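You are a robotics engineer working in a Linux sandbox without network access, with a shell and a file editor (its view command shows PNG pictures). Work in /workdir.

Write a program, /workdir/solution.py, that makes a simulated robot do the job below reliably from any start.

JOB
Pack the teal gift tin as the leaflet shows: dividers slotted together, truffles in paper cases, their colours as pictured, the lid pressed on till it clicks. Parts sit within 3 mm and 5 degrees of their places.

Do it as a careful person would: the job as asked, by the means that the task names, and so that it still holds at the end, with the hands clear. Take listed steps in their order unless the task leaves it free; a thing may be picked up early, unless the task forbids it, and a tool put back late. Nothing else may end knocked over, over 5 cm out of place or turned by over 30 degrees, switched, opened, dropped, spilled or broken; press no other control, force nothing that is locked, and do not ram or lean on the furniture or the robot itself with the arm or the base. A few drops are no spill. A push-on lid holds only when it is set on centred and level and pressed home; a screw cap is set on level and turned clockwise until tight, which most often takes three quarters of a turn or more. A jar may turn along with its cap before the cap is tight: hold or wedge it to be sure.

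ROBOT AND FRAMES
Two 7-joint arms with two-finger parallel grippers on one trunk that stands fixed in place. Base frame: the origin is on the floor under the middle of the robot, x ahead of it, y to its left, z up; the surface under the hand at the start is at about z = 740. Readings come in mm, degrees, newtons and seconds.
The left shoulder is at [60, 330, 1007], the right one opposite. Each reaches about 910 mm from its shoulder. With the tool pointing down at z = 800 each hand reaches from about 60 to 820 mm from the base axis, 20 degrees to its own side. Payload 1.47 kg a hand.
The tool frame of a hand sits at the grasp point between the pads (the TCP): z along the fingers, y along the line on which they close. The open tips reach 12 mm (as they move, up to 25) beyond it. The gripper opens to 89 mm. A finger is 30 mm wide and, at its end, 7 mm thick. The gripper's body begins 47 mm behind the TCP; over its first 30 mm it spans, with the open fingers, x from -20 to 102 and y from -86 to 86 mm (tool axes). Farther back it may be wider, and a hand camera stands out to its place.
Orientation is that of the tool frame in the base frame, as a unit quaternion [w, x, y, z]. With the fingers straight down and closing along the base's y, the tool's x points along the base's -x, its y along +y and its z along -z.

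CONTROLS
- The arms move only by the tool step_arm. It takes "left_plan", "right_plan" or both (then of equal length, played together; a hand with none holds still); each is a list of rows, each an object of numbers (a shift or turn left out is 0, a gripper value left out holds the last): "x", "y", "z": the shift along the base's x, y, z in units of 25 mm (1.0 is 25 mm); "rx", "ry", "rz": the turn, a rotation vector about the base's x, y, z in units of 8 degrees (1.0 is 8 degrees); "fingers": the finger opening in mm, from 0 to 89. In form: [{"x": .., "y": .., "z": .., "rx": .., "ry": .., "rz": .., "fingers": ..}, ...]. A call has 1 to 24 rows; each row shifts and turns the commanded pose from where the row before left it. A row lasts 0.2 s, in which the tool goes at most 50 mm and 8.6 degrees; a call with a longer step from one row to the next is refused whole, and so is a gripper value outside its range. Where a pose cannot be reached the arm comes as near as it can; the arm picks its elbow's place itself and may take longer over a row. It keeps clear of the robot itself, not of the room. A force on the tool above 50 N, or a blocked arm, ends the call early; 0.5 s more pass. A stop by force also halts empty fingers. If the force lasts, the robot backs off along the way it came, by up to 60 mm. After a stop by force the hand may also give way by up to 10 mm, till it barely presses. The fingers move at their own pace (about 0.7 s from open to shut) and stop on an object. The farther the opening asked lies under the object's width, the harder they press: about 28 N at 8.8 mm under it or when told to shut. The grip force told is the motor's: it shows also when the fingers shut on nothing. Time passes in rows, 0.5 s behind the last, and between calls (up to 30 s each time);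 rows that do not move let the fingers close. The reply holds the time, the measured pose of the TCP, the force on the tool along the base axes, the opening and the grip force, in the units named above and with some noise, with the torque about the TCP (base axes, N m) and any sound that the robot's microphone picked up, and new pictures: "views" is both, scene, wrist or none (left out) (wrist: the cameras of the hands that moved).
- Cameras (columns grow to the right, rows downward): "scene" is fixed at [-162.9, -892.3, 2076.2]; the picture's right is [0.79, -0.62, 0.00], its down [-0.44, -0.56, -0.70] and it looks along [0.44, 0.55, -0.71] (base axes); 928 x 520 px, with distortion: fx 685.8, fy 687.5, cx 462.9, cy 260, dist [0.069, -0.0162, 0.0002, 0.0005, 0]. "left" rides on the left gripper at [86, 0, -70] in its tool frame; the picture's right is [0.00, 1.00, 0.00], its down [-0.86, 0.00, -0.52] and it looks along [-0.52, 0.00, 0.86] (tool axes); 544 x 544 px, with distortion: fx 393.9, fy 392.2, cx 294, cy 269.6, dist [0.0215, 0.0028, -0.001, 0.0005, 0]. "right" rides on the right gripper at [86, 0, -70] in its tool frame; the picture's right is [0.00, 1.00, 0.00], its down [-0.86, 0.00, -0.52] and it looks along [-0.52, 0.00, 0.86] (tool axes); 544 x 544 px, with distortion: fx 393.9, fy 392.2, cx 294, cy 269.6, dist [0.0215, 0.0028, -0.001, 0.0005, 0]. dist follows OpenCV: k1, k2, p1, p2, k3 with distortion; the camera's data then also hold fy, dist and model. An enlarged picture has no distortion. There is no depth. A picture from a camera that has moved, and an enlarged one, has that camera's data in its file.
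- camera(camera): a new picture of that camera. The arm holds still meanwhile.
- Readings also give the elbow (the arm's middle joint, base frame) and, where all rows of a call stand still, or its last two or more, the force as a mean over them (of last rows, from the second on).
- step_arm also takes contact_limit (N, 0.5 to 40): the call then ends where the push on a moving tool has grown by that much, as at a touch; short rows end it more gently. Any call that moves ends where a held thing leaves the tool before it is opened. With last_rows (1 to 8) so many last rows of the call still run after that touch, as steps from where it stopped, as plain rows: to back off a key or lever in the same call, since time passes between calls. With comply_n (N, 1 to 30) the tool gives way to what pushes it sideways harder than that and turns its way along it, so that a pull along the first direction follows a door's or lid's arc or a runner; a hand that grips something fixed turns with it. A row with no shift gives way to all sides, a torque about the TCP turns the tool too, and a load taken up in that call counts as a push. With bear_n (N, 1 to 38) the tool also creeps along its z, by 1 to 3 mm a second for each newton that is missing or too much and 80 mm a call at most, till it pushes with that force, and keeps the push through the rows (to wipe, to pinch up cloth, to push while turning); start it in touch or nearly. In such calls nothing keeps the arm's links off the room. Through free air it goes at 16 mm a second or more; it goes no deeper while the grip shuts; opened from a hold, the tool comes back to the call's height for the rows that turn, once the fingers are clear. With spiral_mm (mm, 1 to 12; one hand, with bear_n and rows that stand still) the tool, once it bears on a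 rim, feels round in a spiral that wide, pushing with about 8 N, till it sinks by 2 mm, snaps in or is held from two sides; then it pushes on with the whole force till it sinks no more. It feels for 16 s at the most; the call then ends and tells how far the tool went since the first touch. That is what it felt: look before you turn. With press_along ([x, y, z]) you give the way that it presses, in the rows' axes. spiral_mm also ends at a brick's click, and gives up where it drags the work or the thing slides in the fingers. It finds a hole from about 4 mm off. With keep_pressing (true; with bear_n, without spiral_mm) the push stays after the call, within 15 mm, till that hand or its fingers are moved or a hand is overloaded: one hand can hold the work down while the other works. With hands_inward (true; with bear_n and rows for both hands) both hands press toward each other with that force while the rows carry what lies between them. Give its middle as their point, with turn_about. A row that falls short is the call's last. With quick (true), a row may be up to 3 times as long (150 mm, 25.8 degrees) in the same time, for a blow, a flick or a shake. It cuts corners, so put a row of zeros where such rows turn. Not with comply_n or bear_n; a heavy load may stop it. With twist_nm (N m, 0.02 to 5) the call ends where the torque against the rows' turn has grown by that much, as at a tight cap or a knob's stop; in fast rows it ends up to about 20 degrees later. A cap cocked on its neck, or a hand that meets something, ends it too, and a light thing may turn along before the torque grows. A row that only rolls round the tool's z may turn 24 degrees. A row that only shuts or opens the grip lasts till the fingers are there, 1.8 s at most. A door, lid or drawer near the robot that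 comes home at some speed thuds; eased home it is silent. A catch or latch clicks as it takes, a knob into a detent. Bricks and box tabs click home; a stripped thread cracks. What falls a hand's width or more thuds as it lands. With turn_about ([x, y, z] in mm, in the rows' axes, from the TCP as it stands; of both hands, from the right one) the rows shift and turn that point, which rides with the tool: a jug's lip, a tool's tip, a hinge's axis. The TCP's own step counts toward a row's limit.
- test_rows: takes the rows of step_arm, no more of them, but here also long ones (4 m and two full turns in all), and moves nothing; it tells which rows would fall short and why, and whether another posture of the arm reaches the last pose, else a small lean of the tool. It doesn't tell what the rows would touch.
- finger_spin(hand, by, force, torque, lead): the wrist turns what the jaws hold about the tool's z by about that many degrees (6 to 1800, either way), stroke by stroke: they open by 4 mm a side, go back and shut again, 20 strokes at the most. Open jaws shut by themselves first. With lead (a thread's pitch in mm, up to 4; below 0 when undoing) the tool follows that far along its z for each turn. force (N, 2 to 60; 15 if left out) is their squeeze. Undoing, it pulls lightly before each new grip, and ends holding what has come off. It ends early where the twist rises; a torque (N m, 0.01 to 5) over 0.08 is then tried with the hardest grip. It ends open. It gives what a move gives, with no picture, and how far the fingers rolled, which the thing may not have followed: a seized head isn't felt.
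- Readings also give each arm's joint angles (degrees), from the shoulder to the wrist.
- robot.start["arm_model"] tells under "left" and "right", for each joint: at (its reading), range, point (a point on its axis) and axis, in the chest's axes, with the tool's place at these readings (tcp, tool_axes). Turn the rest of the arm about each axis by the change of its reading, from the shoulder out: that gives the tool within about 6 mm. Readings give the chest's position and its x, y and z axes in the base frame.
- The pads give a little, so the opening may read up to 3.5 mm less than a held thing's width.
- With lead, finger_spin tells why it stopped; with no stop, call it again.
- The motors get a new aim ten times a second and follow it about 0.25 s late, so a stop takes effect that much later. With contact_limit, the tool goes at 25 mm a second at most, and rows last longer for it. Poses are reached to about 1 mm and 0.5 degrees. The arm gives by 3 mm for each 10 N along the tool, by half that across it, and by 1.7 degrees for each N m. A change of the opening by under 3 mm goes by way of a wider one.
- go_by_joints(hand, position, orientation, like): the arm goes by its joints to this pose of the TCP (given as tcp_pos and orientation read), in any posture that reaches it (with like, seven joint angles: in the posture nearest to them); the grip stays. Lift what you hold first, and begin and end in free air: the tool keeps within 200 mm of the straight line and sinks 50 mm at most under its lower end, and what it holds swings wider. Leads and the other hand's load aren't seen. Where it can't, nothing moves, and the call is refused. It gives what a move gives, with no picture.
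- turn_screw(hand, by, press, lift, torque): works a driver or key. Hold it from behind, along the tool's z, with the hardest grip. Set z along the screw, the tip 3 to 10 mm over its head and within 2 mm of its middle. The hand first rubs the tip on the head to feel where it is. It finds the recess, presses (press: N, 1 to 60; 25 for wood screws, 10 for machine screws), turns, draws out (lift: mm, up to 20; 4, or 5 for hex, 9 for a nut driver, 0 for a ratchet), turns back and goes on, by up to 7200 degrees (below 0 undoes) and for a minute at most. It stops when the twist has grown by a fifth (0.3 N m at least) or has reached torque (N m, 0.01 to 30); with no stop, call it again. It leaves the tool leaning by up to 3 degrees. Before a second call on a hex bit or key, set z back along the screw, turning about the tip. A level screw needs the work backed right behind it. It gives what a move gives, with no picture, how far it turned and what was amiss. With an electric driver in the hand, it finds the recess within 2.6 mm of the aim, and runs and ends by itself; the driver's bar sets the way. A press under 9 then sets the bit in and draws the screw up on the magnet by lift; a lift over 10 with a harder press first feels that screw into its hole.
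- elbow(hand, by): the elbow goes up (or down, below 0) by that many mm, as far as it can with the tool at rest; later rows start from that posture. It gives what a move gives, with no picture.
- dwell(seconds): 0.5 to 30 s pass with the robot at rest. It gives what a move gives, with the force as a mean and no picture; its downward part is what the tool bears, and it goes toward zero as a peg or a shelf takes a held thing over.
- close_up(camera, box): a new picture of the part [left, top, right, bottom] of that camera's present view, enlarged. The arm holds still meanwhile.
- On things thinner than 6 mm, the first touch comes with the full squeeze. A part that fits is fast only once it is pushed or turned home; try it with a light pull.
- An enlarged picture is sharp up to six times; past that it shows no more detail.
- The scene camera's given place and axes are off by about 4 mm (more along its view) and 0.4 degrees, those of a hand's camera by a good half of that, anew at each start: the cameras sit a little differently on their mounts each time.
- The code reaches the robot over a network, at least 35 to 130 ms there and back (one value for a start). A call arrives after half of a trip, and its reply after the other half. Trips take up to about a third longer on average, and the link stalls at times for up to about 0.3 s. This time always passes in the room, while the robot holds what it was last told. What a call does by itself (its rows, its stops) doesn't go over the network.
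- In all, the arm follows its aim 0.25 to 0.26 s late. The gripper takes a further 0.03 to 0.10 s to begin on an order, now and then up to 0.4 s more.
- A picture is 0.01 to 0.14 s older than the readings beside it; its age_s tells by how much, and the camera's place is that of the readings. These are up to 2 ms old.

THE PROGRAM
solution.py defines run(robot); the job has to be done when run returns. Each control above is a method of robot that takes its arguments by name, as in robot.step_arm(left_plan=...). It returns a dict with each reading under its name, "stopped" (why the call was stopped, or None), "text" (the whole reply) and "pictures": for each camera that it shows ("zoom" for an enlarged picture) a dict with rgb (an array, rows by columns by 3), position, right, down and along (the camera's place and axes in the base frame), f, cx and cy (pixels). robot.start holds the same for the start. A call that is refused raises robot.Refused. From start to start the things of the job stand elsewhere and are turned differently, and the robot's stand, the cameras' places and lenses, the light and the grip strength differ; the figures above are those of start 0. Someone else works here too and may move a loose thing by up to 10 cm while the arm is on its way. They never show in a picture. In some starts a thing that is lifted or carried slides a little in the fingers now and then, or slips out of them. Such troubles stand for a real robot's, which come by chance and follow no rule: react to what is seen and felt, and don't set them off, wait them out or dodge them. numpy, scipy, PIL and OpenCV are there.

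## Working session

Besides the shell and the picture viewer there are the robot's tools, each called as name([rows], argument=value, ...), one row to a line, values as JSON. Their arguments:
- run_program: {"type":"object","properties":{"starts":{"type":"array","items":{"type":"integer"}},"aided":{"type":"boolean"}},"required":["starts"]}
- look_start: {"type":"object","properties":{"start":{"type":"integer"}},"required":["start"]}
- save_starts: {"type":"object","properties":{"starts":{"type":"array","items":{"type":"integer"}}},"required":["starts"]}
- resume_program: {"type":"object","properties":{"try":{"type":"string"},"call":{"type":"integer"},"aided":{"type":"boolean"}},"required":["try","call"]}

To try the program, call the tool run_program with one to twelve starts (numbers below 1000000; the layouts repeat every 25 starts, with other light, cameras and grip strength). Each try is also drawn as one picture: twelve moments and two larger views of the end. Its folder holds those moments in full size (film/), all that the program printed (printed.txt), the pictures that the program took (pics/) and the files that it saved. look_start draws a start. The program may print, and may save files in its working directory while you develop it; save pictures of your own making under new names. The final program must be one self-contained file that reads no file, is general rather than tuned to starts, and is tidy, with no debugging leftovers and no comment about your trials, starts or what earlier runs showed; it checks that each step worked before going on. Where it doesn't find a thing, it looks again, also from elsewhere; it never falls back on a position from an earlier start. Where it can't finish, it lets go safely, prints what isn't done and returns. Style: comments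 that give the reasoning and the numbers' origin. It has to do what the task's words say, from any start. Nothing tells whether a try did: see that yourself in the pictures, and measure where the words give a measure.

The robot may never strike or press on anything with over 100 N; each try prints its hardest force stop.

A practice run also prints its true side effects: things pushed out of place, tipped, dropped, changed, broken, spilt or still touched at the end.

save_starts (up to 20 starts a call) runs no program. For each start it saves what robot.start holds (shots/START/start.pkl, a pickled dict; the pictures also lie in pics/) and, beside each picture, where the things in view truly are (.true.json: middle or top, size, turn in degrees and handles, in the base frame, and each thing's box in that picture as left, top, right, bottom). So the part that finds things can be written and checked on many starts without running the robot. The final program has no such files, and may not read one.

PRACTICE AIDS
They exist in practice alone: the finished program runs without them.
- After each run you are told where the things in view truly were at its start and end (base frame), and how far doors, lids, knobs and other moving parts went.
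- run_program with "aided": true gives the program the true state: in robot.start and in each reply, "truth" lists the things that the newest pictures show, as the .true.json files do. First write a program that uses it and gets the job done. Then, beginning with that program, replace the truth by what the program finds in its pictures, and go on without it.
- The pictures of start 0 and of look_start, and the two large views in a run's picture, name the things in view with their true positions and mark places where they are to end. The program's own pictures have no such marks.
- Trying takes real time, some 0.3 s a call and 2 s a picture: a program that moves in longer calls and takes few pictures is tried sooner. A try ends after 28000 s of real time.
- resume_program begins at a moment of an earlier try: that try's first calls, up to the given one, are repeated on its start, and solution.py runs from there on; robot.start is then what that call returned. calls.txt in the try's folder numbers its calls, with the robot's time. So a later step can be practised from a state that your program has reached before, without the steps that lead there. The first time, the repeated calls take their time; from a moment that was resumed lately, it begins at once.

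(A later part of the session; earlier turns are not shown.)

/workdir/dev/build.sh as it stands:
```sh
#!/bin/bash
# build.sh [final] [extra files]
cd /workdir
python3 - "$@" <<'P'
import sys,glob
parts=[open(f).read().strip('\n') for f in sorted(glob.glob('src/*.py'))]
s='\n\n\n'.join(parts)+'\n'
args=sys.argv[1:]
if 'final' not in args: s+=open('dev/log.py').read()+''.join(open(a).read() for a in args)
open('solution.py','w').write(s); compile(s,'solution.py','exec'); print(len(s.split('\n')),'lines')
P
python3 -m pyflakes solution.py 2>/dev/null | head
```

```bash
cd /workdir && cat src/a_head.py src/e_arm.py
```

```text
import numpy as np
import cv2
from scipy import ndimage, optimize
from scipy.spatial.transform import Rotation as Rot

UP = np.array([0., 0., 1.])
NATURAL = np.diag([1., -1., -1.])


class Trouble(Exception):
    """A step can't be done."""


class Lost(Trouble):
    """A part is nowhere to be seen."""


class Slip(Trouble):
    """A part has fallen out of the fingers."""


def unit(v):
    v = np.array(v, float)
    return v / np.linalg.norm(v, axis=-1, keepdims=True)


def wrap(angle, period=360.):
    return (angle + period / 2) % period - period / 2


def turn(vector):
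    """Rotation matrix of a rotation vector given in degrees."""
    return Rot.from_rotvec(np.array(vector, float), degrees=True).as_matrix()


def turn_of(R):
    return Rot.from_matrix(R).as_rotvec(degrees=True)


def yawed(yaw):
    return turn([0, 0, yaw])


def heading(v):
    return np.degrees(np.arctan2(v[1], v[0]))


def tool(yaw, pitch=0., roll=0.):
    """Fingers down with the camera's side toward `yaw`; `pitch` swings the fingertips toward that side."""
    return yawed(yaw) @ turn([roll, -pitch, 0]) @ NATURAL


def swing_between(a, b):
    """The shortest turn that takes direction a to direction b."""
    axis = np.cross(a, b)
    size = np.linalg.norm(axis)
    return np.eye(3) if size < 1e-9 else turn(axis / size * np.degrees(np.arctan2(size, np.dot(a, b))))


def split(R):
    """Undo tool(): the yaw, and the lean as a rotation vector in the yawed frame."""
    upright = swing_between(R[:, 2], -UP) @ R
    yaw = heading(upright[:, 0])
    return yaw, turn_of(yawed(-yaw) @ R @ NATURAL)


def tip_length(opening):
    """How far the fingertips reach beyond the TCP: they swing on 55 mm links."""
    return np.sqrt(55. ** 2 - ((opening - 18.) / 2) ** 2) - 30.


class Pose:
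    """A body's place p and axes R in the base frame."""

    def __init__(self, p, R):
        self.p, self.R = np.array(p, float), R

    def out(self, points):
        return self.p + np.asarray(points, float) @ self.R.T

    def into(self, points):
        return (np.asarray(points, float) - self.p) @ self.R

    def __matmul__(self, other):
        return Pose(self.out(other.p), self.R @ other.R)

    def inverse(self):
        return Pose(-self.p @ self.R, self.R.T)

    def nudged(self, d):
        """Shifted by d[:3] mm along and turned by d[3:] degrees about its own axes."""
        return self @ Pose(d[:3], turn(d[3:]))

    def shifted(self, d):
        return Pose(self.p + d, self.R)

    def gap(self, other):
        """How far another pose is off: mm and degrees."""
        return np.linalg.norm(other.p - self.p), np.linalg.norm(turn_of(other.R @ self.R.T))

    @property
    def yaw(self):
        return heading(self.R[:, 0])

    @property
    def tilt(self):
        return np.degrees(np.arccos(np.clip(self.R[2, 2], -1, 1)))


LEVEL = Pose([0, 0, 0], np.eye(3))
class Chain:
    """An arm's kinematics, from the model that the robot gives at the start."""

    def __init__(self, model, chest):
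        self.at = np.array(model['at'], float)
        self.limits = np.array(model['range'], float)
        self.points = np.array(model['point'], float) + chest
        self.axes = unit(model['axis'])
        self.tcp = np.array(model['tcp'], float) + chest
        self.tool = Rot.from_matrix(np.array(model['tool_axes'], float).T).as_matrix()
        self.shoulder = self.points[0]

    def forward(self, q):
        R, t = np.eye(3), np.zeros(3)
        points, axes = [], []
        for p, a, T in zip(self.points, self.axes, turn(self.axes * (q - self.at)[:, None])):
            points.append(R @ p + t)
            axes.append(R @ a)
            R, t = R @ T, t + R @ (p - T @ p)
        return R @ self.tcp + t, R @ self.tool, np.array(points), np.array(axes)

    def azimuth(self, p):
        return heading(p - self.shoulder)

    def solve(self, p, R):
        """Joint angles for a pose with the elbow straight up (joint 3 at zero), or None."""
        q = np.array([self.azimuth(p - 250 * R[:, 2]) * self.axes[0][2], 20, 0, 95, 0, 65, 0.])
        _, R0, _, axes = self.forward(q)
        q[6] = np.degrees(np.arctan2(np.cross(R0[:, 0], R[:, 0]) @ axes[6], R0[:, 0] @ R[:, 0]))
        free = [0, 1, 3, 4, 5, 6]
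        for _ in range(25):
            p1, R1, points, axes = self.forward(q)
            error = np.r_[p - p1, 200 * np.radians(turn_of(R @ R1.T))]
            if np.linalg.norm(error) < 0.5:
                q[6] = wrap(q[6])
                return q
            J = np.vstack([np.cross(axes, p1 - points).T, 200 * axes.T])[:, free]
            step = np.degrees(np.linalg.solve(J.T @ J + 50 * np.eye(6), J.T @ error))
            q[free] += step * min(1, 20 / np.abs(step).max())
            q[3] = max(q[3], 26)            # the elbow is straight at 23 degrees
        return None

    def ease(self, p, R):
        """Degrees to spare before a stretched elbow or a joint's stop; below 0 the pose is out of reach."""
        q = self.solve(p, R)
        if q is None:
            return -90.
        stops = np.minimum(q - self.limits[:, 0], self.limits[:, 1] - q)
        return min(q[3] - 31, stops.min() - 8)


class Hand:
    """One arm with its camera. Rows add up on the commanded pose, so that pose is tracked here as `aim`."""

    def __init__(self, robot, name):
        self.robot, self.name = robot, name
        self.chain = Chain(robot.start['arm_model'][name], np.array(robot.start['chest position']))
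        self.clicks = 0
        self.read(robot.start)
        self.aim = self.pose
        self.lens = robot.start['pictures'][name]
        self.eye = self.pose.inverse() @ camera_pose(self.lens)
        self.mount, self.balance = LEVEL, None
        self.load = None                    # where the held part came from, and the opening that lets go of it
        self.home = Pose([330, np.sign(self.chain.shoulder[1]) * 420, 980], tool(0))
        self.span = next(r for r in range(800, 0, -4) if self.chain.ease(
            np.r_[self.chain.shoulder[:2] + [r, 0], CLEAR + tip_length(0)], tool(0)) > 3)

    def read(self, reply):
        w, x, y, z = reply[self.name + '_orientation']
        self.pose = Pose(reply[self.name + '_tcp_pos'], Rot.from_quat([x, y, z, w]).as_matrix())
        self.width = reply[self.name + '_width']
        self.joints = reply[self.name + '_joint angles']
        self.clicks += 'heard: snap' in reply.get('text', '')
        self.reply = reply

    @property
    def tips(self):
        return self.pose.out([0, 0, tip_length(self.width)])

    def reaches(self, *poses):
        return all(self.chain.ease(pose.p, pose.R) > 0 for pose in poses)

    def distance(self, p):
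        return np.linalg.norm((p - self.chain.shoulder)[..., :2], axis=-1)

    def outward(self, p, yaws):
        """These yaws, first those that point most nearly away from the shoulder at p."""
        return sorted(yaws, key=lambda yaw: abs(wrap(yaw - self.chain.azimuth(p))))

    def play(self, rows, **options):
        self.read(self.robot.step_arm(**{self.name + '_plan': rows}, **options))
        return self.reply['stopped']

    def path(self, goal, step):
        """Poses from the aim to the goal. The yaw goes the way round that keeps the wrist off its stop."""
        start = self.aim
        (yaw0, lean0), (yaw1, lean1) = split(start.R), split(goal.R)
        yaw0, yaw1 = (self.chain.azimuth(p) + wrap(yaw - self.chain.azimuth(p))
                      for p, yaw in ((start.p, yaw0), (goal.p, yaw1)))
        if start.gap(goal)[1] < 10:
            yaw1 = yaw0 + wrap(yaw1 - yaw0)
        degrees = abs(yaw1 - yaw0) + np.linalg.norm(lean1 - lean0)
        n = int(max(1, np.ceil(start.gap(goal)[0] / step), np.ceil(degrees / 8.4)))
        return [Pose(start.p + s * (goal.p - start.p),
                     yawed(yaw0 + s * (yaw1 - yaw0)) @ turn(lean0 + s * (lean1 - lean0)) @ NATURAL)
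                for s in np.arange(1, n + 1) / n]

    def catch_up(self):
        """A hand that was held back goes on from where it is."""
        mm, degrees = self.pose.gap(self.aim)
        if mm > 2.6 or degrees > 1.2:
            self.aim = self.pose

    def move(self, goal, step=40., fingers=None, touch=None, give=None, bear=None):
        """Go in a straight line, `step` mm a row, or till the push grows by `touch` N. Returns why it stopped.

        With `give` the hand yields to a sideways push of that many N; with `bear` it keeps pressing down that hard.
        """
        poses = self.path(goal, step)
        options = {name: value for name, value in (('contact_limit', touch), ('comply_n', give), ('bear_n', bear)) if value}
        stopped = None
        while poses and not stopped:
            part, poses = poses[:22], poses[22:]
            start, rows = self.aim, []
            for pose in part:
                numbers = np.r_[(pose.p - self.aim.p) / 25, turn_of(pose.R @ self.aim.R.T) / 8]
                rows.append(dict(zip(('x', 'y', 'z', 'rx', 'ry', 'rz'), map(float, numbers))))
                self.aim = pose
            if fingers is not None:
                rows[0]['fingers'] = float(fingers)
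            if not poses and not give:      # the arm creeps on by a millimetre, which would spoil readings and pictures
                rows += [{'z': 0.}] * 2
            stopped = self.play(rows, **options)
            if give or bear or stopped and 'left the tool' in stopped:
                self.aim = self.pose
            elif stopped:                   # the commanded pose now lies on the line, as far along as the tool got
                way = unit(self.aim.p - start.p + 1e-9)
                self.aim = Pose(start.p + way * ((self.pose.p - start.p) @ way),
                                self.aim.R if self.pose.gap(self.aim)[1] < 1 else self.pose.R)
        self.catch_up()
        if stopped and 'left the tool' in stopped and self.load is not None:
            self.load = None
            raise Slip('it slipped out of the fingers')
        return stopped

    def shift(self, d, **options):
        return self.move(self.aim.shifted(d), **options)

    def grip(self, opening):
        self.play([{'fingers': float(opening)}] + [{'z': 0.}] * 2)      # the gripper may begin 0.4 s late
        return self.width

    def jump(self, goal):
        """Go by the joints, to the posture with the elbow straight up."""
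        x, y, z, w = map(float, Rot.from_matrix(goal.R).as_quat())
        like = self.chain.solve(goal.p, goal.R)
        self.read(self.robot.go_by_joints(hand=self.name, position=goal.p.tolist(), orientation=[w, x, y, z],
                                          like=like.tolist()))
        self.aim = goal
        self.catch_up()

    def rise(self):
        """Draw the fingers back along themselves till they are over everything on the board."""
        for _ in range(3):
            if self.tips[2] < CLEAR - 3:
                self.move(raised(self.aim), step=20)

    def travel(self, goal, fingers=None):
        """Go through free air."""
        self.rise()
        for _ in range(3):
            stopped = self.move(goal, fingers=fingers)
            if self.pose.gap(goal)[0] < 3 and self.pose.gap(goal)[1] < 2:
                return
            if stopped and 'left the tool' not in stopped:
                break
        raise Trouble(f'the {self.name} hand did not get to {goal.p.round()}')

    def park(self):
        """Straight moves let the elbow wander; going by the joints sets it up again."""
        if self.pose.gap(self.home)[0] > 10:
            self.travel(self.home)
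        if abs(self.joints[2]) > 15:
            self.jump(self.home)

    def settle(self, p, within=0.4):
        """The joints stick and then jump by about a millimetre: nudge till the reading is near p sideways."""
        for _ in range(6):
            error = p - self.pose.p
            if np.linalg.norm(error[:2]) <= within and abs(error[2]) < 1.2:
                break
            self.shift(np.clip(error * [0.8, 0.8, 0.6], -2, 2))

    def approach(self, goal, exact_from=None, touch=2.5, beyond=0.):
        """Feel the way to the goal, getting exactly in line `exact_from` mm over it. Returns the mm still missing."""
        if exact_from is None:
            self.move(goal.shifted(-beyond * UP), step=5, touch=touch)
        elif not self.move(goal.shifted(exact_from * UP), step=5, touch=touch):
            self.settle(goal.p + exact_from * UP)
            self.shift((goal.p[2] - beyond - self.pose.p[2]) * UP, step=3, touch=touch)
        return self.pose.p[2] - goal.p[2]

    def lift(self, release):
        """Take up what the fingers have got hold of."""
        self.load = (self.aim, release)
        self.shift(10 * UP, step=5)
        self.rise()

    def check(self, holding):
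        if not holding:
            self.load = None
            raise Slip('it is no longer in the fingers')

    def release(self, opening=None):
        """Let go, and draw the fingers straight up out of the tin."""
        opening, self.load = self.load[1] if opening is None else opening, None
        self.grip(opening)
        self.shift(20 * UP, step=10)

    def put_back(self):
        if self.load is not None:
            self.travel(raised(self.load[0]))
            self.approach(self.load[0])
            self.release()
        self.rise()

    def vantage(self, target, distance, yaw, slant=0.):
        """The pose that looks at a target from `slant` degrees off the vertical, on the side toward `yaw`."""
        R = tool(yaw, CAMERA_SLANT - slant)
        return Pose(target - R @ self.eye.out([0, 0, distance]), R)

    def look(self, target=None, radius=None):
        """An enlarged picture, which has no distortion, of all within `radius` mm of the target, or of everything."""
        size = self.lens['rgb'].shape[0]
        box = [0, 0, size, size]
        if target is not None:
            X = (self.pose @ self.eye).into(target)
            half = int(np.clip(self.lens['f'] * radius / max(X[2], 1), size / 12, size / 2))
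            middle = [self.lens['cx'], self.lens['cy']] + self.lens['f'] * X[:2] / max(X[2], 1)
            u, v = map(int, np.clip(middle, half, size - half))
            box = [u - half, v - half, u + half, v + half]
        picture = self.robot.close_up(camera=self.name, box=box)['pictures']['zoom']
        if self.balance is None:
            self.balance = white_balance(picture)
        return View(picture, self.mount, self.pose, self.width, self.balance)

    def look_down(self, target, distance, radius, aside=0.):
        """Look from straight above, or from as near to that as the arm reaches."""
        yaw = self.chain.azimuth(target) + aside
        for slant in (0, -12, -24, -36):
            pose = self.vantage(target, distance, yaw, slant)
            if self.reaches(pose):
                self.travel(pose, fingers=89)
                return self.look(target, radius)
        raise Trouble(f'the {self.name} hand cannot get a view of {target.round()}')


def at_tips(point, R, opening=0.):
    """The hand's pose with the middle between its fingertips at a point."""
    return Pose(point - R[:, 2] * tip_length(opening), R)


def raised(pose):
    """The same pose, drawn back along the fingers to the height at which things are carried."""
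    low = CLEAR - pose.out([0, 0, tip_length(0)])[2]
    return pose.shifted(pose.R[:, 2] * max(low, 0) / min(pose.R[2, 2], -0.5))
```

```bash
cd /workdir && cat src/f_table.py dev/log.py
```

```text
# The tin's six cells lie on a 52 mm grid. Seen from above with the tin's length from left to right, the leaflet
# shows pistachio, coconut, dark in the far row and the reverse in the near one: the same from either side.
CELLS = [(np.array([x, y, TIN_FLOOR]), kind) for y, kinds in ((26.2, ('pistachio', 'coconut', 'dark')),
                                                              (-26.2, ('dark', 'coconut', 'pistachio')))
         for x, kind in zip((-52.2, 0, 52.2), kinds)]
MIDDLES = np.array([cell for cell, _ in CELLS])


class Table:
    """The two hands, what they have seen of the table, and the tin on it."""

    def __init__(self, robot):
        self.hands = self.left, self.right = Hand(robot, 'left'), Hand(robot, 'right')
        self.busy = self.left
        self.tin = self.inside = self.bounds = None
        self.views, self.surveys, self.leads = [], 0, {}
        self.truffles_begun = False
        for hand in self.hands:
            hand.jump(hand.home)

    def other(self, hand):
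        return self.right if hand is self.left else self.left

    def use(self, hand):
        """Make room for a hand by parking the other one."""
        self.other(hand).park()
        self.busy = hand
        return hand

    def nearest(self, p):
        return sorted(self.hands, key=lambda hand: hand.distance(p))

    def survey(self):
        """Look the whole table over from 430 mm up, each time from other places.

        A view spans 590 mm, but only the 200 mm between the fingers reach the near edge, hence the close spacing.
        """
        x, aside = ((620, 0), (540, -60), (650, 25))[self.surveys % 3]
        self.surveys += 1
        self.views, self.leads = [], {}
        for hand, ys in ((self.right, (-75, -240)), (self.left, (90, 255, 400))):
            for y in ys:
                self.use(hand).travel(hand.vantage(np.array([x, y + aside, BOARD]), 430, 0), fingers=89)
                self.views.append(hand.look())

    def off_tin(self, p):
        """How far points are outside the tin; below 0 they are inside."""
        beyond = np.abs(self.tin.into(p)[..., :2]) - [81, 55]
        return np.linalg.norm(np.maximum(beyond, 0), axis=-1) + np.minimum(beyond.max(-1), 0)

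    def way_round(self, start, cell):
        """Points that lead round the tin to a cell, so that a part that slips won't fall into another one."""
        (x, y, _), side = self.tin.into(start), 85 * np.sign(cell[1])
        end = np.copysign(111, x + cell[0])
        corners = [] if y / side > 0.8 else [(end, side)] if abs(x) > 100 else [(end, -side), (end, side)]
        return [self.tin.out([*point, 0]) for point in corners + [(cell[0], side)]]

    def ground(self, p):
        return BOARD if self.inside(p) > 0 else COUNTER

    def on_leaflet(self, p):
        return p[0] > self.bounds[1][0] - 55 and self.inside(p) <= 0

    def within_bounds(self, p):
        return np.all((self.bounds[0] < p[:2]) & (p[:2] < self.bounds[1]))

    def spotted(self, spot):
        """What `spot` finds outside the tin in the survey's pictures, as (score, place, ...), best first."""
        return distinct([find for view in self.views for find in spot(view, view.camera.p, 260)
                         if self.off_tin(find[1]) > 0 and self.within_bounds(find[1])], 25)

    def find(self, name, spot, examine, keep=False):
        """Follow up the survey's leads till one bears a close look; survey anew when they run out."""
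        for fresh in range(3):
            if fresh:
                self.survey()
            if name not in self.leads:
                self.leads[name] = self.spotted(spot)
            leads = self.leads[name]
            while leads:
                lead = leads.pop(0)
                found = examine(lead[1])
                if found is not None:
                    leads[:0] = [lead] * keep
                    return found
        raise Lost(f'no {name} is to be seen')

    def find_tin(self):
        """Look round about where the tin was, then over the whole table."""
        for fresh in range(4):
            if fresh or self.tin is None:
                self.survey()
                self.tin = max((find for view in self.views for find in tins(view)), key=lambda find: find[0])[1]
            hand = self.use(self.nearest(self.tin.p)[0])
            pose, share = spot_tin(hand.look_down(self.tin.p + TIN_RIM * UP, 330, 210), self.tin.p, 110)
            if share > 0.6:
                self.tin = pose
                return
        raise Trouble('the tin is not to be seen')

    def track_tin(self, view):
        """Update the tin's place from a picture; False if it isn't where it was."""
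        pose, share = fit([view], tin_outline, self.tin, [2, 2, 0, 0, 0, 1.5], [4, 2, 1.2])
        if share > 0.55:
            self.tin = pose
        return share > 0.55

    def follow_tin(self, hand):
        """Look for the tin from where the hand hovers. True if it has stayed put, else find it for the next try."""
        view, before = hand.look(), self.tin
        if not self.track_tin(view):
            self.tin, share = spot_tin(view, before.p, 110)
            if share < 0.6:
                hand.shift(100 * UP)
                self.tin, share = spot_tin(hand.look(), before.p, 110)
            if share < 0.6:
                self.tin = before
                raise Trouble('the tin has gone from under the hand')
        return before.gap(self.tin)[0] < 6 and before.gap(self.tin)[1] < 4, view

    def inspect(self):
        """A picture of the tin from straight above, where no wall hides any of the cells."""
        for _ in range(3):
            view = self.use(self.busy).look_down(self.tin.p + 25 * UP, 250, 112)
            if self.track_tin(view):
                return view
            self.find_tin()
        raise Trouble('the tin cannot be measured')

    def calibrate(self, hand):
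        """The camera sits a few mm off its told place. Views from all round the tin agree only for its true place."""
        for enough in (0.85, 0.75, 0.6):
            self.use(hand)
            target, views = self.tin.p + 25 * UP, []
            for aside, distance, slant in ((-135, 210, 31), (-90, 260, 0), (-45, 190, 31), (0, 260, 0), (45, 230, 45),
                                           (90, 260, 0), (135, 190, 31)):
                pose = hand.vantage(target, distance, hand.chain.azimuth(target) + aside, slant)
                if hand.reaches(pose):
                    hand.travel(pose, fingers=89)
                    views.append(hand.look(target, 125))
            pose, share = fit(views, lambda eye: tin_outline(eye, empty=True), self.tin, [9, 9, 0.2, 0.4, 0.4, 5],
                              [7, 4, 2, 1.2, 1.2], mount_slack=[4, 4, 7, 0.5, 0.5, 0.5])
            if share > enough and len(views) > 3:
                self.tin, hand.mount = pose, views[0].told.inverse() @ views[0].camera
                return
            self.find_tin()
        raise Trouble(f'the {hand.name} camera cannot be calibrated')

    def chart(self):
        """From the survey: how far points are from anything but the tin. Also notes how far inside the board they are."""
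        step, points = 4., grid([620, 80, BOARD], 600, 4.)
        seen, bare = np.zeros((2,) + points.shape[:2], bool)
        for view in self.views:
            visible = view.sees(points)
            for height in (0, TIN_RIM / 2, TIN_RIM):
                visible &= self.off_tin(points + (view.camera.p - points) * height / (view.camera.p[2] - BOARD)) > 8
            seen |= visible
            bare |= visible & (view.at(wood, points) > 0.5)
        bare = ndimage.binary_opening(bare)
        labels, _ = ndimage.label(ndimage.binary_closing(bare | (self.off_tin(points) < 10), iterations=2))
        outline = np.argwhere(bare & (labels == np.bincount(labels[bare]).argmax()))[:, ::-1].astype(np.float32)
        corners = cv2.boxPoints(cv2.minAreaRect(outline))
        board = cv2.fillConvexPoly(np.zeros(bare.shape, np.uint8), np.rint(corners).astype(int), 1)
        # The counter is free in front of the board and to its right. Walls stand some 180 mm behind it and to its
        # left, from which the hand has to keep 130 mm.
        self.bounds = points[0, 0, :2] + step * np.array([corners.min(0), corners.max(0)]) + [[-230, -200], [50, 50]]
        inside = ndimage.distance_transform_edt(board) * step - step / 2
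        taken = ndimage.binary_opening(seen & ~bare & (inside > 8), np.ones((2, 2)))
        for _, p in self.spotted(spot_cases):
            taken |= np.linalg.norm(points - p, axis=-1) < CASE_RIM + 3
        for _, _, lid in self.spotted(lids)[:1]:
            taken |= np.all(np.abs(lid.into(points)[..., :2]) < [86, 60], axis=-1)
        room = ndimage.distance_transform_edt(~taken) * step

        def reader(image):
            return lambda p: ndimage.map_coordinates(image, np.atleast_2d(p - points[0, 0]).T[1::-1] / step, order=1)
        self.inside = reader(inside)
        return reader(room)

    def free_spot(self, hand, near):
        """A bare place on the board, within easy reach of a hand, to set something down."""
        room = self.chart()
        points = grid([600, 80, BOARD], 400, 8.).reshape(-1, 3)
        space = np.minimum(room(points), self.off_tin(points))
        merit = (np.minimum(space, 60) + 2 * np.minimum(self.inside(points), 30) - np.maximum(hand.distance(points) - 540, 0) / 4
                 - np.linalg.norm(points - near, axis=1) / 30)
        return points[merit.argmax()]

    def suits(self, hand, tin, margin=0.):
        """The tin must stand on the board, as it tilts where it overhangs, with every cell within the hand's reach."""
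        return (hand.distance(tin.out(MIDDLES)).max() < hand.span - margin
                and self.inside(tin.out(MIDDLES * [1.35, 1.7, 0])).min() > margin)

    def station(self, hand):
        """See that the tin stands where this hand can work in it."""
        for _ in range(3):
            if self.suits(hand, self.tin):
                break
            self.survey()
            plan = self.plan_tin(hand, self.chart())
            if plan is None:
                break
            try:
                self.move_tin(*plan)
            except Trouble as trouble:
                print('Moving the tin:', trouble)
                self.busy.grip(16)
            self.find_tin()
        return self.use(hand)

    def plan_tin(self, hand, room):
        """The nearest place that suits, and how high to lift the tin: clear of the board's edge, or over the cases."""
        body = np.vstack([rectangle(81 * s, 55 * s, 0, spacing=8.)[:, :3] for s in (1, 0.7, 0.4)])
        moves = [(x, y, yaw) for x in range(-160, 161, 8) for y in range(-200, 201, 8) for yaw in range(-90, 91, 10)]
        least, over = min(room(self.tin.out(body)).min() - 2, 6), None
        for x, y, yaw in sorted(moves, key=lambda move: np.hypot(*move[:2]) + 1.5 * abs(move[2])):
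            def place(share):
                return Pose(self.tin.p + share * np.array([x, y, 0]), yawed(share * yaw) @ self.tin.R)
            goal = place(1)
            if self.suits(hand, goal, 10) and room(goal.out(body)).min() > 10:
                if all(room(place(share).out(body)).min() > least for share in np.arange(0.05, 1, 0.05)):
                    return goal, 10.
                over = over or (goal, 30.)
        return over

    def move_tin(self, goal, lift):
        """Pinch the middle of a long wall, which no divider meets."""
        holds = [at_tips(np.array([0, side * 53.5, TIN_RIM - 10]), tool(yaw)) for side in (1, -1) for yaw in (0, 180)]
        ease, hand, hold = max(((min(hand.chain.ease(pose.p, pose.R) for pose in (raised(self.tin @ hold), raised(goal @ hold))),
                                 hand, hold) for hand in self.hands for hold in holds), key=lambda option: option[0])
        if ease < 0:
            raise Trouble('no wall is within reach')
        self.use(hand).travel(raised(self.tin @ hold), fingers=22)
        if hand.approach(self.tin @ hold) > 4 or not 1 < hand.grip(0) < 6:
            raise Trouble('the fingers missed the wall')
        hand.shift(lift * UP, step=5)
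        hand.move((goal @ hold).shifted(lift * UP), step=5, touch=6)
        hand.shift(-(lift + 2) * UP, step=3, touch=2.5)
        hand.grip(14)
        self.tin = goal


def lids(view, near, half):
    pose, share = spot_lid(view, near, BOARD, half - 60)
    frame = pose.out(rectangle(*FRAME[:2], LID_TOP)[:, :3])
    score = share * view.sees(frame).mean()
    return [(score, pose.p, pose)] if score > 0.15 else []


def tins(view):
    pose, share = spot_tin(view, view.camera.p, 180)
    return [(share * view.sees(pose.out(rectangle(79.5, 53.5, TIN_RIM)[:, :3])).mean(), pose)]

# ---- dev logging (not part of the final program)
import pickle, traceback, os, functools
np.set_printoptions(suppress=True,precision=2,linewidth=200)
_L=open('log.txt','w'); _S=dict(n=0,t=0.,calls=0,truth={},depth=0)
def log(*a): print('%6.1f c%-4d'%(_S['t'],_S['calls'])+' '*_S['depth'],*a,file=_L,flush=True)
def fmt(x):
    if isinstance(x,Pose): return '<%.1f,%.1f,%.1f y%.1f t%.1f>'%(*x.p,x.yaw,min(x.tilt,180-x.tilt) if x.R[2,2]<0 else x.tilt)
    if isinstance(x,Hand): return x.name
    if isinstance(x,View): return 'v%03d'%getattr(x,'n',-1)
    if isinstance(x,(tuple,list)): return '('+' '.join(fmt(y) for y in x[:7])+')'
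    if isinstance(x,(float,np.floating)): return '%.2f'%x
    if isinstance(x,np.ndarray): return str(x.round(1)) if x.size<7 else 'arr'
    if callable(x): return x.__name__
    if hasattr(x,'table'): return x.name
    if isinstance(x,Table): return ''
    return str(x)[:60]
def wrap_fn(owner,name,pre=False,post=None):
    f=getattr(owner,name) if owner else globals()[name]
    @functools.wraps(f)
    def g(*a,**k):
        if pre: log('>',name,*map(fmt,a)); _S['depth']+=1
        try: r=f(*a,**k)
        except Exception as e:
            if pre: _S['depth']-=1; log('!',name,repr(e))
            raise
        if pre: _S['depth']-=1
        if not pre or r is not None or post: log('=',name,*([] if pre else map(fmt,a)),'->',fmt(r),post(*a) if post else '')
        return r
    setattr(owner,name,g) if owner else globals().__setitem__(name,g)
def rel_truth(table):
    T=_S['truth']; tin=[t for t in T if t['name']=='gift tin'] if T else []
    if not tin: return ''
    P=Pose(np.array(tin[0]['centre'])-[0,0,22.5],table.tin.R); out='TRUE tin %s y%s (est-true %s);'%(tin[0]['centre'],tin[0]['yaw'],(table.tin.p-P.p)[:2].round(1))
    for t in T:
        q=P.into(t['centre'])
        if t is not tin[0] and abs(q[0])<90 and abs(q[1])<64:
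            if 'divider' in t['name']: out+=' %s%s y%d t%d'%(t['name'][0],q.round(0).astype(int),wrap(t['yaw']-P.yaw,90),t['tilt'])
            else: c=MIDDLES[np.argmin(np.linalg.norm(MIDDLES[:,:2]-q[:2],axis=1))]; out+=' %s%s%s'%(t['name'][:2],(q-c).round(0).astype(int),'t%d'%t['tilt'] if t['tilt'] else '')
    return out
def near_truth(p):
    if not _S['truth']: return ''
    t=min(_S['truth'],key=lambda t:np.linalg.norm(np.array(t['centre'])-p)); return 'TRUE %s %s y%s t%s'%(t['name'],t['centre'],t['yaw'],t['tilt'])
class Spy:
    def __init__(s,r): s.r=r; s.start=r.start; s.Refused=r.Refused
    def __getattr__(s,n):
        f=getattr(s.r,n)
        def g(**k):
            r=f(**k); _S['calls']+=1; _S['t']=r.get('time',_S['t'])
            if 'truth' in r: T=r['truth']; _S['truth']=T['things'] if isinstance(T,dict) else T
            if 'left the tool' in (r.get('stopped') or ''): log('* SLIP at',r['left_tcp_pos'],r['right_tcp_pos'])
            if n!='close_up' and (r['stopped'] and 'as was asked' not in r['stopped'] or 'heard' in r['text'] or 'short' in r['text'].split('truth')[0]):
                log('*',r['stopped'],[l[:200] for l in r['text'].split('\n') if ('heard' in l or 'short' in l) and not l.startswith('truth') and 'divider' not in l])
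            return r
        return g
_look=Hand.look
def look(self,target=None,radius=None):
    v=_look(self,target,radius); _S['n']+=1; v.n=_S['n']
    raw=np.clip((v.rgb-2)/self.balance+.5,0,255).astype(np.uint8)
    pickle.dump(dict(jpg=cv2.imencode('.jpg',raw[:,:,::-1],[cv2.IMWRITE_JPEG_QUALITY,97,cv2.IMWRITE_JPEG_SAMPLING_FACTOR,0x111111])[1],f=v.f,centre=v.centre,told=(v.told.p,v.told.R),mount=(self.mount.p,self.mount.R),hand=(v.hand.p,v.hand.R),opening=v.opening,balance=self.balance,truth=_S['truth'],name=self.name,tin=_S.get('table') and _S['table'].tin and (_S['table'].tin.p,_S['table'].tin.R)),open('v%03d.pkl'%v.n,'wb'))
    return v
Hand.look=look
_ti=Table.__init__
def ti(self,robot): _S['table']=self; _ti(self,robot)
Table.__init__=ti
for n in ('survey','find_tin','move_tin'): wrap_fn(Table,n,True,lambda t,*a:fmt(t.tin)+' v%d'%_S['n'])
wrap_fn(Table,'calibrate',True,lambda t,h:'%s %s %s eye %s '%(h.mount.p,turn_of(h.mount.R),fmt(t.tin),(h.pose@h.eye).p-camera_pose(_S['last']).p if 'last' in _S else '')+rel_truth(t))
wrap_fn(Table,'inspect',False,lambda t:rel_truth(t)); wrap_fn(Table,'follow_tin',False,lambda t,h:fmt(t.tin)+' '+near_truth(h.tips)); wrap_fn(Table,'free_spot'); wrap_fn(Table,'plan_tin')
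wrap_fn(Hand,'approach',False,lambda h,g,*a:'err %s'%(h.pose.p-g.p)[:2].round(1)); wrap_fn(Hand,'grip',False,lambda h,o:'%.1fN'%h.reply[h.name+'_finger_force'])
for n in ('spot_standing','spot_held','fit_case','spot_lid'): 
    def mk(n):
        f=globals()[n]
        def g(*a,**k):
            r=f(*a,**k)
            if (n!='spot_lid' or a[3]<100) and (_S['depth'] or n=='spot_lid'): log('=',n,fmt(a[0]),fmt(r),near_truth(r[0].p))
            return r
        globals()[n]=g
    mk(n)
for C in (Divider,Case,Truffle,Lid):
    for n in ('take','insert','press','straighten','fetch','centre','put','watch','nudge'):
        if hasattr(C,n) and (C,n)!=(Truffle,'watch'): wrap_fn(C,n,True)
wrap_fn(Truffle,'watch',False,lambda s,h,v,held:'%s TRUE %s'%(fmt(s.seen),fmt(h.pose.into(min(_S['truth'],key=lambda t:np.linalg.norm(t['centre']-h.tips))['centre'])-held) if _S['truth'] else '')); wrap_fn(Truffle,'examine',False,lambda s,p:near_truth(p)); wrap_fn(Hand,'jump',False,lambda h,g:'')
def quiet(C,post):
    f=C.done
    def g(s,v):
        r=f(s,v); txt='%s %s'%(r,post(s))
        if not r or not getattr(s,'_was',False): log('= done',s.name,fmt(v),txt)
        s._was=r; return r
    C.done=g
quiet(Case,lambda s:s.case and fmt((s.case.p-s.seat)[:2])+' t%d'%s.case.tilt); quiet(Divider,lambda s:s.card and 'skew %.1f flush %s'%(s.skew,s.flush)); quiet(Truffle,lambda s:s.case.filling and '%s %s'%(s.case.filling[0],s.offsets[:,:2].ravel().round(1))); quiet(Lid,lambda s:s.lid and fmt(s.lid))
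_mv=Hand.move
def mv(h,goal,*a,**k):
    r=_mv(h,goal,*a,**k)
    if k.get('give') or (k.get('touch') or 0)>5: log('= push',h.name,'tips',fmt(h.tips),'short by %.1f'%(h.pose.p[2]-goal.p[2]))
    return r
Hand.move=mv
_run=run
def run(robot):
    try: _run(Spy(robot))
    except Exception: log(traceback.format_exc()); print(traceback.format_exc()[-600:])
    print('t=%.0f calls=%d pics=%d'%(_S['t'],_S['calls'],_S['n']))
```

```bash
cd /workdir && dev/build.sh && cat src/h_cases.py src/j_lid.py
```

```text
1809 lines
def upright_tool(hand, table, p, pitch=0.):
    """Tool axes in line with the tin, so that the fingers clear a cell's sides, most outward first."""
    return [tool(yaw, pitch) for yaw in hand.outward(p, table.tin.yaw + np.arange(0, 360, 90))]


class Case:
    """A step: a paper case goes into a cell. There is no room round it, so the fingers spread inside it."""

    DEPTH = 15.5                            # fingertips over its foot; at 13 mm even shut fingers may wedge in the cone
    SPREAD = 14.                            # they meet the wall at an opening of about 8 mm, and then flex
    DROP = 3.5                              # let go on the floor, a case is dragged along by one finger in its pleats

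    def __init__(self, table, name, cell):
        self.table, self.name, self.cell = table, name, cell
        self.case, self.limit, self.filling = None, 1.4, None

    @property
    def seat(self):
        return self.table.tin.out(self.cell)

    def done(self, view):
        seat, self.case = self.seat, None
        self.filling = spot_filling(view, seat) if self.table.truffles_begun else None
        if self.filling:
            return True
        if view.at(brown, seat + circle(17, 12)[:, :3]).mean() > 0.3:
            self.case, _ = fit_case([view], seat + CASE_HEIGHT / 2 * UP, seat[2:])
        if self.case is not None and self.case.tilt < 1 and np.linalg.norm((self.case.p - seat)[:2]) < self.limit:
            self.limit = max(self.limit, 2.1)
            return True
        return False

    def work(self):
        if self.case is None:
            self.put(self.take())
        elif self.case.tilt < 1:
            self.centre(self.table.station(self.table.busy))
        else:
            raise Trouble('a case lies tipped in its cell')

    def examine(self, p):
        """One picture settles an upright case; for a tipped one a second is taken from the side."""
        table = self.table
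        hand = table.station(table.left if table.left.distance(p) < table.left.span else table.nearest(p)[0])
        hover = raised(at_tips(p, upright_tool(hand, table, p)[0]))
        if hand.reaches(hover):
            hand.travel(hover, fingers=0)
            views = [hand.look(p, 55)]
        else:
            views = [hand.look_down(p, 230, 55)]
        for _, middle in spot_cases(views[0], p, 20)[:1]:
            case, share = fit_case(views, middle)
            if case.tilt > 1 or share < 0.7:
                views.append(hand.look_down(middle, 230, 45, aside=50))
                case, share = fit_case(views, middle)
            if share > 0.5:
                return hand, case

    def take(self):
        for _ in range(4):
            hand, case = self.table.find('paper case', spot_cases, self.examine)
            grasp = at_tips(case.p + self.DEPTH * UP, upright_tool(hand, self.table, case.p)[0])
            if case.tilt < 1 and hand.reaches(grasp, raised(grasp)):
                self.spread(hand, grasp)
                hand.lift(0)
                return hand
            self.fetch(hand, case)
        raise Trouble('the case will not stand up')

    def spread(self, hand, grasp):
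        hand.travel(raised(grasp), fingers=0)
        if hand.approach(grasp, CASE_HEIGHT - self.DEPTH + 3, touch=2) > 2.5:
            raise Trouble('the fingers met the rim')
        hand.grip(self.SPREAD)

    def fetch(self, hand, case):
        """Take a far or tipped case by its rim from outside and stand it on the board.

        The hand pitches about the line between the pads: from 55 degrees with the camera on top to -15, where
        the camera nears the table. A case left within 45 degrees of upright falls on its foot.
        """
        axis, rim = case.R[:, 2], case.out([0, 0, CASE_HEIGHT - 1])
        lying = 25 < case.tilt < 155
        floor = self.table.ground(rim)
        options = []
        for yaw in (heading(-axis), heading(axis)) if lying else (hand.chain.azimuth(rim),):
            lean = np.degrees(np.arctan2(axis @ yawed(yaw)[:, 0], axis[2])) if case.tilt < 155 else -180
            for pitch in range(0, 56, 5):
                R, after = tool(yaw, pitch), np.clip(pitch + lean, -15, 55)
                tips = rim + 7 * R[:, 2]
                tips[2] = max(tips[2], floor + 2 + 16 * np.sin(np.radians(pitch)))
                grasp = at_tips(tips, R, 40)
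                if hand.reaches(grasp, raised(grasp), grasp.shifted(25 * UP)):
                    options.append((abs(lean - after + pitch) + 0.6 * pitch, grasp, yaw, after))
        if not options:
            raise Trouble('a case is out of reach')
        _, grasp, yaw, after = min(options, key=lambda option: option[0])
        spot = self.table.free_spot(hand, rim)
        hand.travel(raised(grasp), fingers=56)
        if hand.approach(grasp, 22, touch=2) > 6:
            raise Trouble('the fingers did not get round the case')
        next((opening for opening in (38, 35, 32, 29) if hand.grip(opening) > opening + 0.8), None)
        held = hand.pose.inverse() @ case
        hand.lift(54)
        down = Pose([0, 0, 0], tool(hand.chain.azimuth(spot), after))
        outline = (down @ held).out(np.vstack([circle(CASE_FOOT), circle(CASE_RIM, CASE_HEIGHT)])[:, :3])
        down = down.shifted(spot - np.r_[outline.mean(0)[:2], outline[:, 2].min() - 1])
        hand.travel(raised(down))
        hand.approach(down, touch=1.5)
        hand.release()
        self.table.leads.setdefault('paper case', []).insert(0, (1., spot + 10 * UP))

    def put(self, hand):
        for _ in range(4):
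            R = upright_tool(hand, self.table, self.seat)[0]
            hand.travel(raised(at_tips(self.seat, R)))
            if self.table.follow_tin(hand)[0]:
                R = upright_tool(hand, self.table, self.seat)[0]
                if hand.approach(at_tips(self.seat + (self.DEPTH + self.DROP) * UP, R), 5, touch=2) < 4:
                    hand.release()
                    return
        raise Trouble('the case will not go in')

    def centre(self, hand):
        self.limit += 0.3
        off = self.case.p - self.seat
        R = upright_tool(hand, self.table, self.seat)[0]
        hand.travel(raised(at_tips(self.seat + off, R)), fingers=0)
        if self.table.follow_tin(hand)[0]:
            self.spread(hand, at_tips(self.seat + off + self.DEPTH * UP, R))
            hand.shift(self.DROP * UP)
            hand.approach(at_tips(self.seat + (self.DEPTH + self.DROP) * UP, R), 0, touch=2)
            hand.release(0)
class Lid:
    """The last step: the lid is taken by its knob, set on level and pressed till it clicks."""

    name = 'the lid'
    PRESS = 28.                             # N; it clicks at about 18

    def __init__(self, table):
        self.table, self.lid, self.clicks, self.presses = table, None, None, 0

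    @property
    def seat(self):
        return self.table.tin @ Pose(LID_SEAT * UP, np.eye(3))

    def heard(self):
        return sum(hand.clicks for hand in self.table.hands)

    def covers(self, view):
        """Whether the lid is on the tin; it is not looked for there before it has been taken up."""
        self.lid = None
        if self.clicks is not None:
            lid, share = spot_lid(view, self.seat.p, self.seat.p[2], 20)
            self.lid = lid if share > 0.5 else None
        return self.lid is not None

    def centred(self):
        return np.linalg.norm(self.lid.p - self.seat.p) < 2.5 and abs(wrap(self.lid.yaw - self.seat.yaw, 180)) < 2

    def done(self, view):
        return self.covers(view) and self.centred() and self.heard() > self.clicks

    def work(self):
        if self.lid is not None and self.centred() and self.presses < 2:
            self.press(self.table.station(self.table.busy))
        elif self.lid is not None:
            self.put(*self.take(self.table.station(self.table.busy), self.lid))
        else:
            self.put(*self.take(*self.table.find('lid', lids, self.examine, keep=True)))

    def examine(self, p):
        hand = self.table.station(self.table.nearest(p)[0])
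        lid, share = spot_lid(hand.look_down(p, 250, 135), p, BOARD, 30)
        if share > 0.5:
            return hand, lid

    def take(self, hand, lid):
        grasp = next(pitched_grasps(hand, lid.out([0, 0, KNOB_TOP - 11]), 22), None)
        if grasp is None:
            raise Trouble('the lid is out of reach')
        hand.travel(raised(grasp), fingers=40)
        if hand.approach(grasp, 16) < 3:
            hand.grip(0)
        if not 18 < hand.width < 25:
            hand.release(40)
            raise Trouble('the fingers missed the knob')
        held = hand.pose.inverse() @ lid
        self.clicks, self.presses = self.heard(), 0
        hand.lift(36)
        return hand, held

    def put(self, hand, held):
        for _ in range(5):
            def goal():
                return max((way @ held.inverse() for way in both_ways(self.seat)),
                           key=lambda pose: hand.chain.ease(pose.p, pose.R))
            hand.travel(goal().shifted(30 * UP))
            hand.check(hand.width > 18)
            steady, view = self.table.follow_tin(hand)
            lid, share = fit([view], lid_outline, hand.pose @ held, [3, 3, 3, 3, 3, 3], [5, 3, 1.5, 1.2])
            if share > 0.5:
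                held = hand.pose.inverse() @ lid
            if steady:
                hand.move(goal().shifted(20 * UP))
                missing = hand.approach(goal(), 14, touch=3)
                if missing < 4:
                    hand.shift(-14 * UP, step=2, touch=self.PRESS)
                    hand.release()
                    return
                hand.shift(15 * UP)
        raise Trouble('the lid will not go on')

    def press(self, hand):
        self.presses += 1
        knob = at_tips(self.seat.out([0, 0, KNOB_TOP]), tool(hand.chain.azimuth(self.seat.p)))
        hand.travel(raised(knob), fingers=0)
        if self.table.follow_tin(hand)[0]:
            hand.move(knob.shifted(-14 * UP), step=2, touch=self.PRESS + 4 * self.presses)
            hand.shift(15 * UP)
```

run_program(starts=[0,4,11,13], aided=true)

```text
start 0: the program ran to its end; ended at 758 s after 387 calls; force stops 0; side effects: pressed on wallx+ with the arm or base; picture: runs/027_start0/film.png
truly, at the start (base frame, mm): gift tin middle [588.0, -62.0, 776.0], turned -179.0 degrees; long divider middle [795.0, 175.0, 771.0], turned -90.0 degrees; short divider middle [723.0, 175.0, 771.0], turned -90.0 degrees; short divider middle [759.0, 175.0, 771.0], turned -90.0 degrees; paper case middle [465.0, 100.0, 756.0], turned 130.0 degrees; dark truffle middle [714.0, -217.0, 774.0], turned -90.0 degrees; paper case middle [591.0, 116.0, 763.0], turned -127.0 degrees; coconut truffle middle [654.0, -217.0, 774.0], turned -40.0 degrees; paper case middle [519.0, 191.0, 763.0], turned 168.0 degrees; pistachio truffle middle [714.0, -333.0, 774.0], turned 10.0 degrees; paper case middle [860.0, 264.0, 757.0], turned -88.0 degrees; pistachio truffle middle [654.0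, -275.0, 774.0], turned 60.0 degrees; paper case middle [517.0, 271.0, 763.0], turned 146.0 degrees; coconut truffle middle [654.0, -333.0, 774.0], turned 110.0 degrees; paper case middle [650.0, 337.0, 763.0], turned 91.0 degrees; dark truffle middle [714.0, -275.0, 774.0], turned 160.0 degrees
truly, at the end (base frame, mm): gift tin middle [572.0, -59.0, 776.0], turned -179.0 degrees; long divider middle [572.0, -59.0, 773.0], turned 1.0 degrees; short divider middle [546.0, -59.0, 773.0], turned -89.0 degrees; short divider middle [598.0, -59.0, 773.0], turned -90.0 degrees; paper case middle [472.0, 100.0, 756.0], turned 157.0 degrees; dark truffle middle [714.0, -217.0, 774.0], turned -90.0 degrees; paper case middle [519.0, -32.0, 769.0], turned -127.0 degrees; coconut truffle middle [654.0, -217.0, 774.0], turned -40.0 degrees; paper case middle [624.0, -33.0, 769.0], turned 170.0 degrees; pistachio truffle middle [714.0, -333.0, 774.0], turned 10.0 degrees; paper case middle [860.0, 264.0, 757.0], turned -88.0 degrees; pistachio truffle middle [654.0, -275.0, 774.0], turned 60.0 degrees; paper case middle [571.0, -33.0, 769.0], turned 145.0 degrees; coconut truffle middle [654.0, -333.0, 774.0], turned 110.0 degrees; paper case middle [521.0, -86.0, 769.0], turned 92.0 degrees; dark truffle middle [714.0, -275.0, 774.0], turned 160.0 degrees
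the first short divider: no divider is to be seen; trying again
paper case 5: the left hand did not get to [492. 257. 848.]; trying again
paper case 5: the left hand did not get to [330. 420. 980.]; trying again
paper case 5: the left hand did not get to [330. 420. 980.]; trying again
paper case 5: the left hand did not get to [330. 420. 980.]; trying again
paper case 5: the left hand did not get to [330. 420. 980.]; trying again
paper case 5: the left hand did not get to [330. 420. 980.]; trying again
paper case 5: the left hand did not get to [330. 420. 980.]; trying again
paper case 5: the left hand did not get to [330. 420. 980.]; trying again
Stopped: paper case 5 did not work out. Not done: paper case 5, paper case 6, truffle 1 (pistachio), truffle 2 (coconut), truffle 3 (dark), truffle 4 (dark), truffle 5 (coconut), truffle 6 (pistachio), the lid
Traceback (most recent call last):
  File "solution.py", line 1806, in run
    try: _run(Spy(robot))
         ~~~~^^^^^^^^^^^^
  File "solution.py", line 1707, in run
    hand.park()
    ~~~~~~~~~^^
  File "solution.py", line 791, in park
    self.travel(self.home)
    ~~~~~~~~~~~^^^^^^^^^^^
  File "solution.py", line 786, in travel
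    raise Trouble(f'the {self.name} hand did not get to {goal.p.round()}')
<run_path>.Trouble: the left hand did not get to [330. 420. 980.]

t=758 calls=387 pics=90

start 4: the program ran to its end; ended at 1198 s after 726 calls; force stops 0; side effects: none; picture: runs/027_start4/film.png
truly, at the start (base frame, mm): gift tin middle [503.0, 9.0, 776.0], turned -65.0 degrees; long divider middle [745.0, 225.0, 771.0], turned -90.0 degrees; short divider middle [673.0, 225.0, 771.0], turned -90.0 degrees; short divider middle [709.0, 225.0, 771.0], turned -90.0 degrees; paper case middle [568.0, 152.0, 763.0], turned 164.0 degrees; dark truffle middle [664.0, -167.0, 774.0], turned -90.0 degrees; paper case middle [601.0, 254.0, 763.0], turned -159.0 degrees; coconut truffle middle [604.0, -167.0, 774.0], turned -40.0 degrees; paper case middle [529.0, 326.0, 763.0], turned -27.0 degrees; pistachio truffle middle [664.0, -283.0, 774.0], turned 10.0 degrees; paper case middle [684.0, 358.0, 763.0], turned 89.0 degrees; pistachio truffle middle [604.0, -225.0, 774.0], turned 60.0 degrees; paper case middle [616.0, 387.0, 763.0], turned 125.0 degrees; coconut truffle middle [604.0, -283.0, 774.0], turned 110.0 degrees; paper case middle [455.0, 239.0, 763.0], turned -39.0 degrees; dark truffle middle [664.0, -225.0, 774.0], turned 160.0 degrees
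truly, at the end (base frame, mm): gift tin middle [504.0, 9.0, 776.0], turned -65.0 degrees; long divider middle [504.0, 9.0, 773.0], turned -65.0 degrees; short divider middle [493.0, 33.0, 773.0], turned 25.0 degrees; short divider middle [515.0, -15.0, 773.0], turned 25.0 degrees; paper case middle [505.0, 66.0, 769.0], turned 78.0 degrees; dark truffle middle [549.0, -28.0, 777.0], turned -83.0 degrees; paper case middle [527.0, 19.0, 769.0], turned 116.0 degrees; coconut truffle middle [528.0, 20.0, 777.0], turned -32.0 degrees; paper case middle [479.0, -3.0, 769.0], turned -115.0 degrees; pistachio truffle middle [502.0, -50.0, 777.0], turned 27.0 degrees; paper case middle [458.0, 45.0, 769.0], turned 7.0 degrees; pistachio truffle middle [505.0, 67.0, 777.0], turned 73.0 degrees; paper case middle [549.0, -29.0, 769.0], turned 39.0 degrees; coconut truffle middle [480.0, -3.0, 777.0], turned 133.0 degrees; paper case middle [502.0, -50.0, 769.0], turned -133.0 degrees; dark truffle middle [458.0, 45.0, 777.0], turned 173.0 degrees
The tin is packed.
t=1198 calls=726 pics=96

start 11: the program ran to its end; ended at 933 s after 563 calls; force stops 0; side effects: none; picture: runs/027_start11/film.png
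truly, at the start (base frame, mm): gift tin middle [589.0, 60.0, 776.0], turned -90.0 degrees; long divider middle [795.0, 275.0, 771.0], turned -90.0 degrees; short divider middle [723.0, 275.0, 771.0], turned -90.0 degrees; short divider middle [759.0, 275.0, 771.0], turned -90.0 degrees; paper case middle [507.0, 242.0, 763.0], turned 125.0 degrees; dark truffle middle [714.0, -117.0, 774.0], turned -90.0 degrees; paper case middle [667.0, 214.0, 763.0], turned 147.0 degrees; coconut truffle middle [654.0, -117.0, 774.0], turned -40.0 degrees; paper case middle [742.0, 403.0, 763.0], turned -83.0 degrees; pistachio truffle middle [714.0, -233.0, 774.0], turned 10.0 degrees; paper case middle [512.0, 390.0, 763.0], turned -82.0 degrees; pistachio truffle middle [654.0, -175.0, 774.0], turned 60.0 degrees; paper case middle [618.0, 344.0, 763.0], turned -164.0 degrees; coconut truffle middle [654.0, -233.0, 774.0], turned 110.0 degrees; paper case middle [492.0, 75.0, 763.0], turned -117.0 degrees; dark truffle middle [714.0, -175.0, 774.0], turned 160.0 degrees
truly, at the end (base frame, mm): gift tin middle [590.0, 59.0, 776.0], turned -90.0 degrees; long divider middle [591.0, 59.0, 773.0], turned -90.0 degrees; short divider middle [590.0, 33.0, 773.0], turned -1.0 degrees; short divider middle [591.0, 85.0, 773.0], turned 0.0 degrees; paper case middle [565.0, 111.0, 769.0], turned 125.0 degrees; dark truffle middle [617.0, 6.0, 777.0], turned -108.0 degrees; paper case middle [616.0, 59.0, 769.0], turned 142.0 degrees; coconut truffle middle [565.0, 59.0, 777.0], turned -61.0 degrees; paper case middle [617.0, 7.0, 769.0], turned -81.0 degrees; pistachio truffle middle [616.0, 110.0, 777.0], turned -4.0 degrees; paper case middle [564.0, 59.0, 769.0], turned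 -79.0 degrees; pistachio truffle middle [565.0, 7.0, 777.0], turned 43.0 degrees; paper case middle [617.0, 111.0, 769.0], turned -166.0 degrees; coconut truffle middle [617.0, 58.0, 777.0], turned 107.0 degrees; paper case middle [564.0, 7.0, 769.0], turned -115.0 degrees; dark truffle middle [565.0, 111.0, 777.0], turned 141.0 degrees
The tin is packed.
t=933 calls=563 pics=85

start 13: the program ran to its end; ended at 1069 s after 611 calls; force stops 0; side effects: none; picture: runs/027_start13/film.png
truly, at the start (base frame, mm): gift tin middle [519.0, 53.0, 776.0], turned -2.0 degrees; long divider middle [745.0, 225.0, 771.0], turned -90.0 degrees; short divider middle [673.0, 225.0, 771.0], turned -90.0 degrees; short divider middle [709.0, 225.0, 771.0], turned -90.0 degrees; paper case middle [529.0, 160.0, 763.0], turned -90.0 degrees; dark truffle middle [664.0, -167.0, 774.0], turned -90.0 degrees; paper case middle [596.0, 365.0, 763.0], turned 42.0 degrees; coconut truffle middle [604.0, -167.0, 774.0], turned -40.0 degrees; paper case middle [436.0, 191.0, 763.0], turned -129.0 degrees; pistachio truffle middle [664.0, -283.0, 774.0], turned 10.0 degrees; paper case middle [690.0, 321.0, 763.0], turned 113.0 degrees; pistachio truffle middle [604.0, -225.0, 774.0], turned 60.0 degrees; paper case middle [547.0, 227.0, 763.0], turned 59.0 degrees; coconut truffle middle [604.0, -283.0, 774.0], turned 110.0 degrees; paper case middle [456.0, 356.0, 763.0], turned -78.0 degrees; dark truffle middle [664.0, -225.0, 774.0], turned 160.0 degrees
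truly, at the end (base frame, mm): gift tin middle [518.0, 53.0, 776.0], turned -1.0 degrees; long divider middle [518.0, 52.0, 773.0], turned -1.0 degrees; short divider middle [491.0, 53.0, 773.0], turned -91.0 degrees; short divider middle [543.0, 52.0, 773.0], turned -92.0 degrees; paper case middle [465.0, 28.0, 769.0], turned -91.0 degrees; dark truffle middle [571.0, 78.0, 777.0], turned -20.0 degrees; paper case middle [518.0, 79.0, 769.0], turned 41.0 degrees; coconut truffle middle [517.0, 79.0, 777.0], turned 32.0 degrees; paper case middle [569.0, 24.0, 769.0], turned -136.0 degrees; pistachio truffle middle [569.0, 25.0, 777.0], turned 89.0 degrees; paper case middle [466.0, 80.0, 769.0], turned 113.0 degrees; pistachio truffle middle [466.0, 80.0, 777.0], turned 137.0 degrees; paper case middle [571.0, 77.0, 769.0], turned 62.0 degrees; coconut truffle middle [517.0, 26.0, 777.0], turned -164.0 degrees; paper case middle [517.0, 26.0, 769.0], turned -74.0 degrees; dark truffle middle [466.0, 28.0, 777.0], turned -127.0 degrees
The tin is packed.
t=1069 calls=611 pics=90
```

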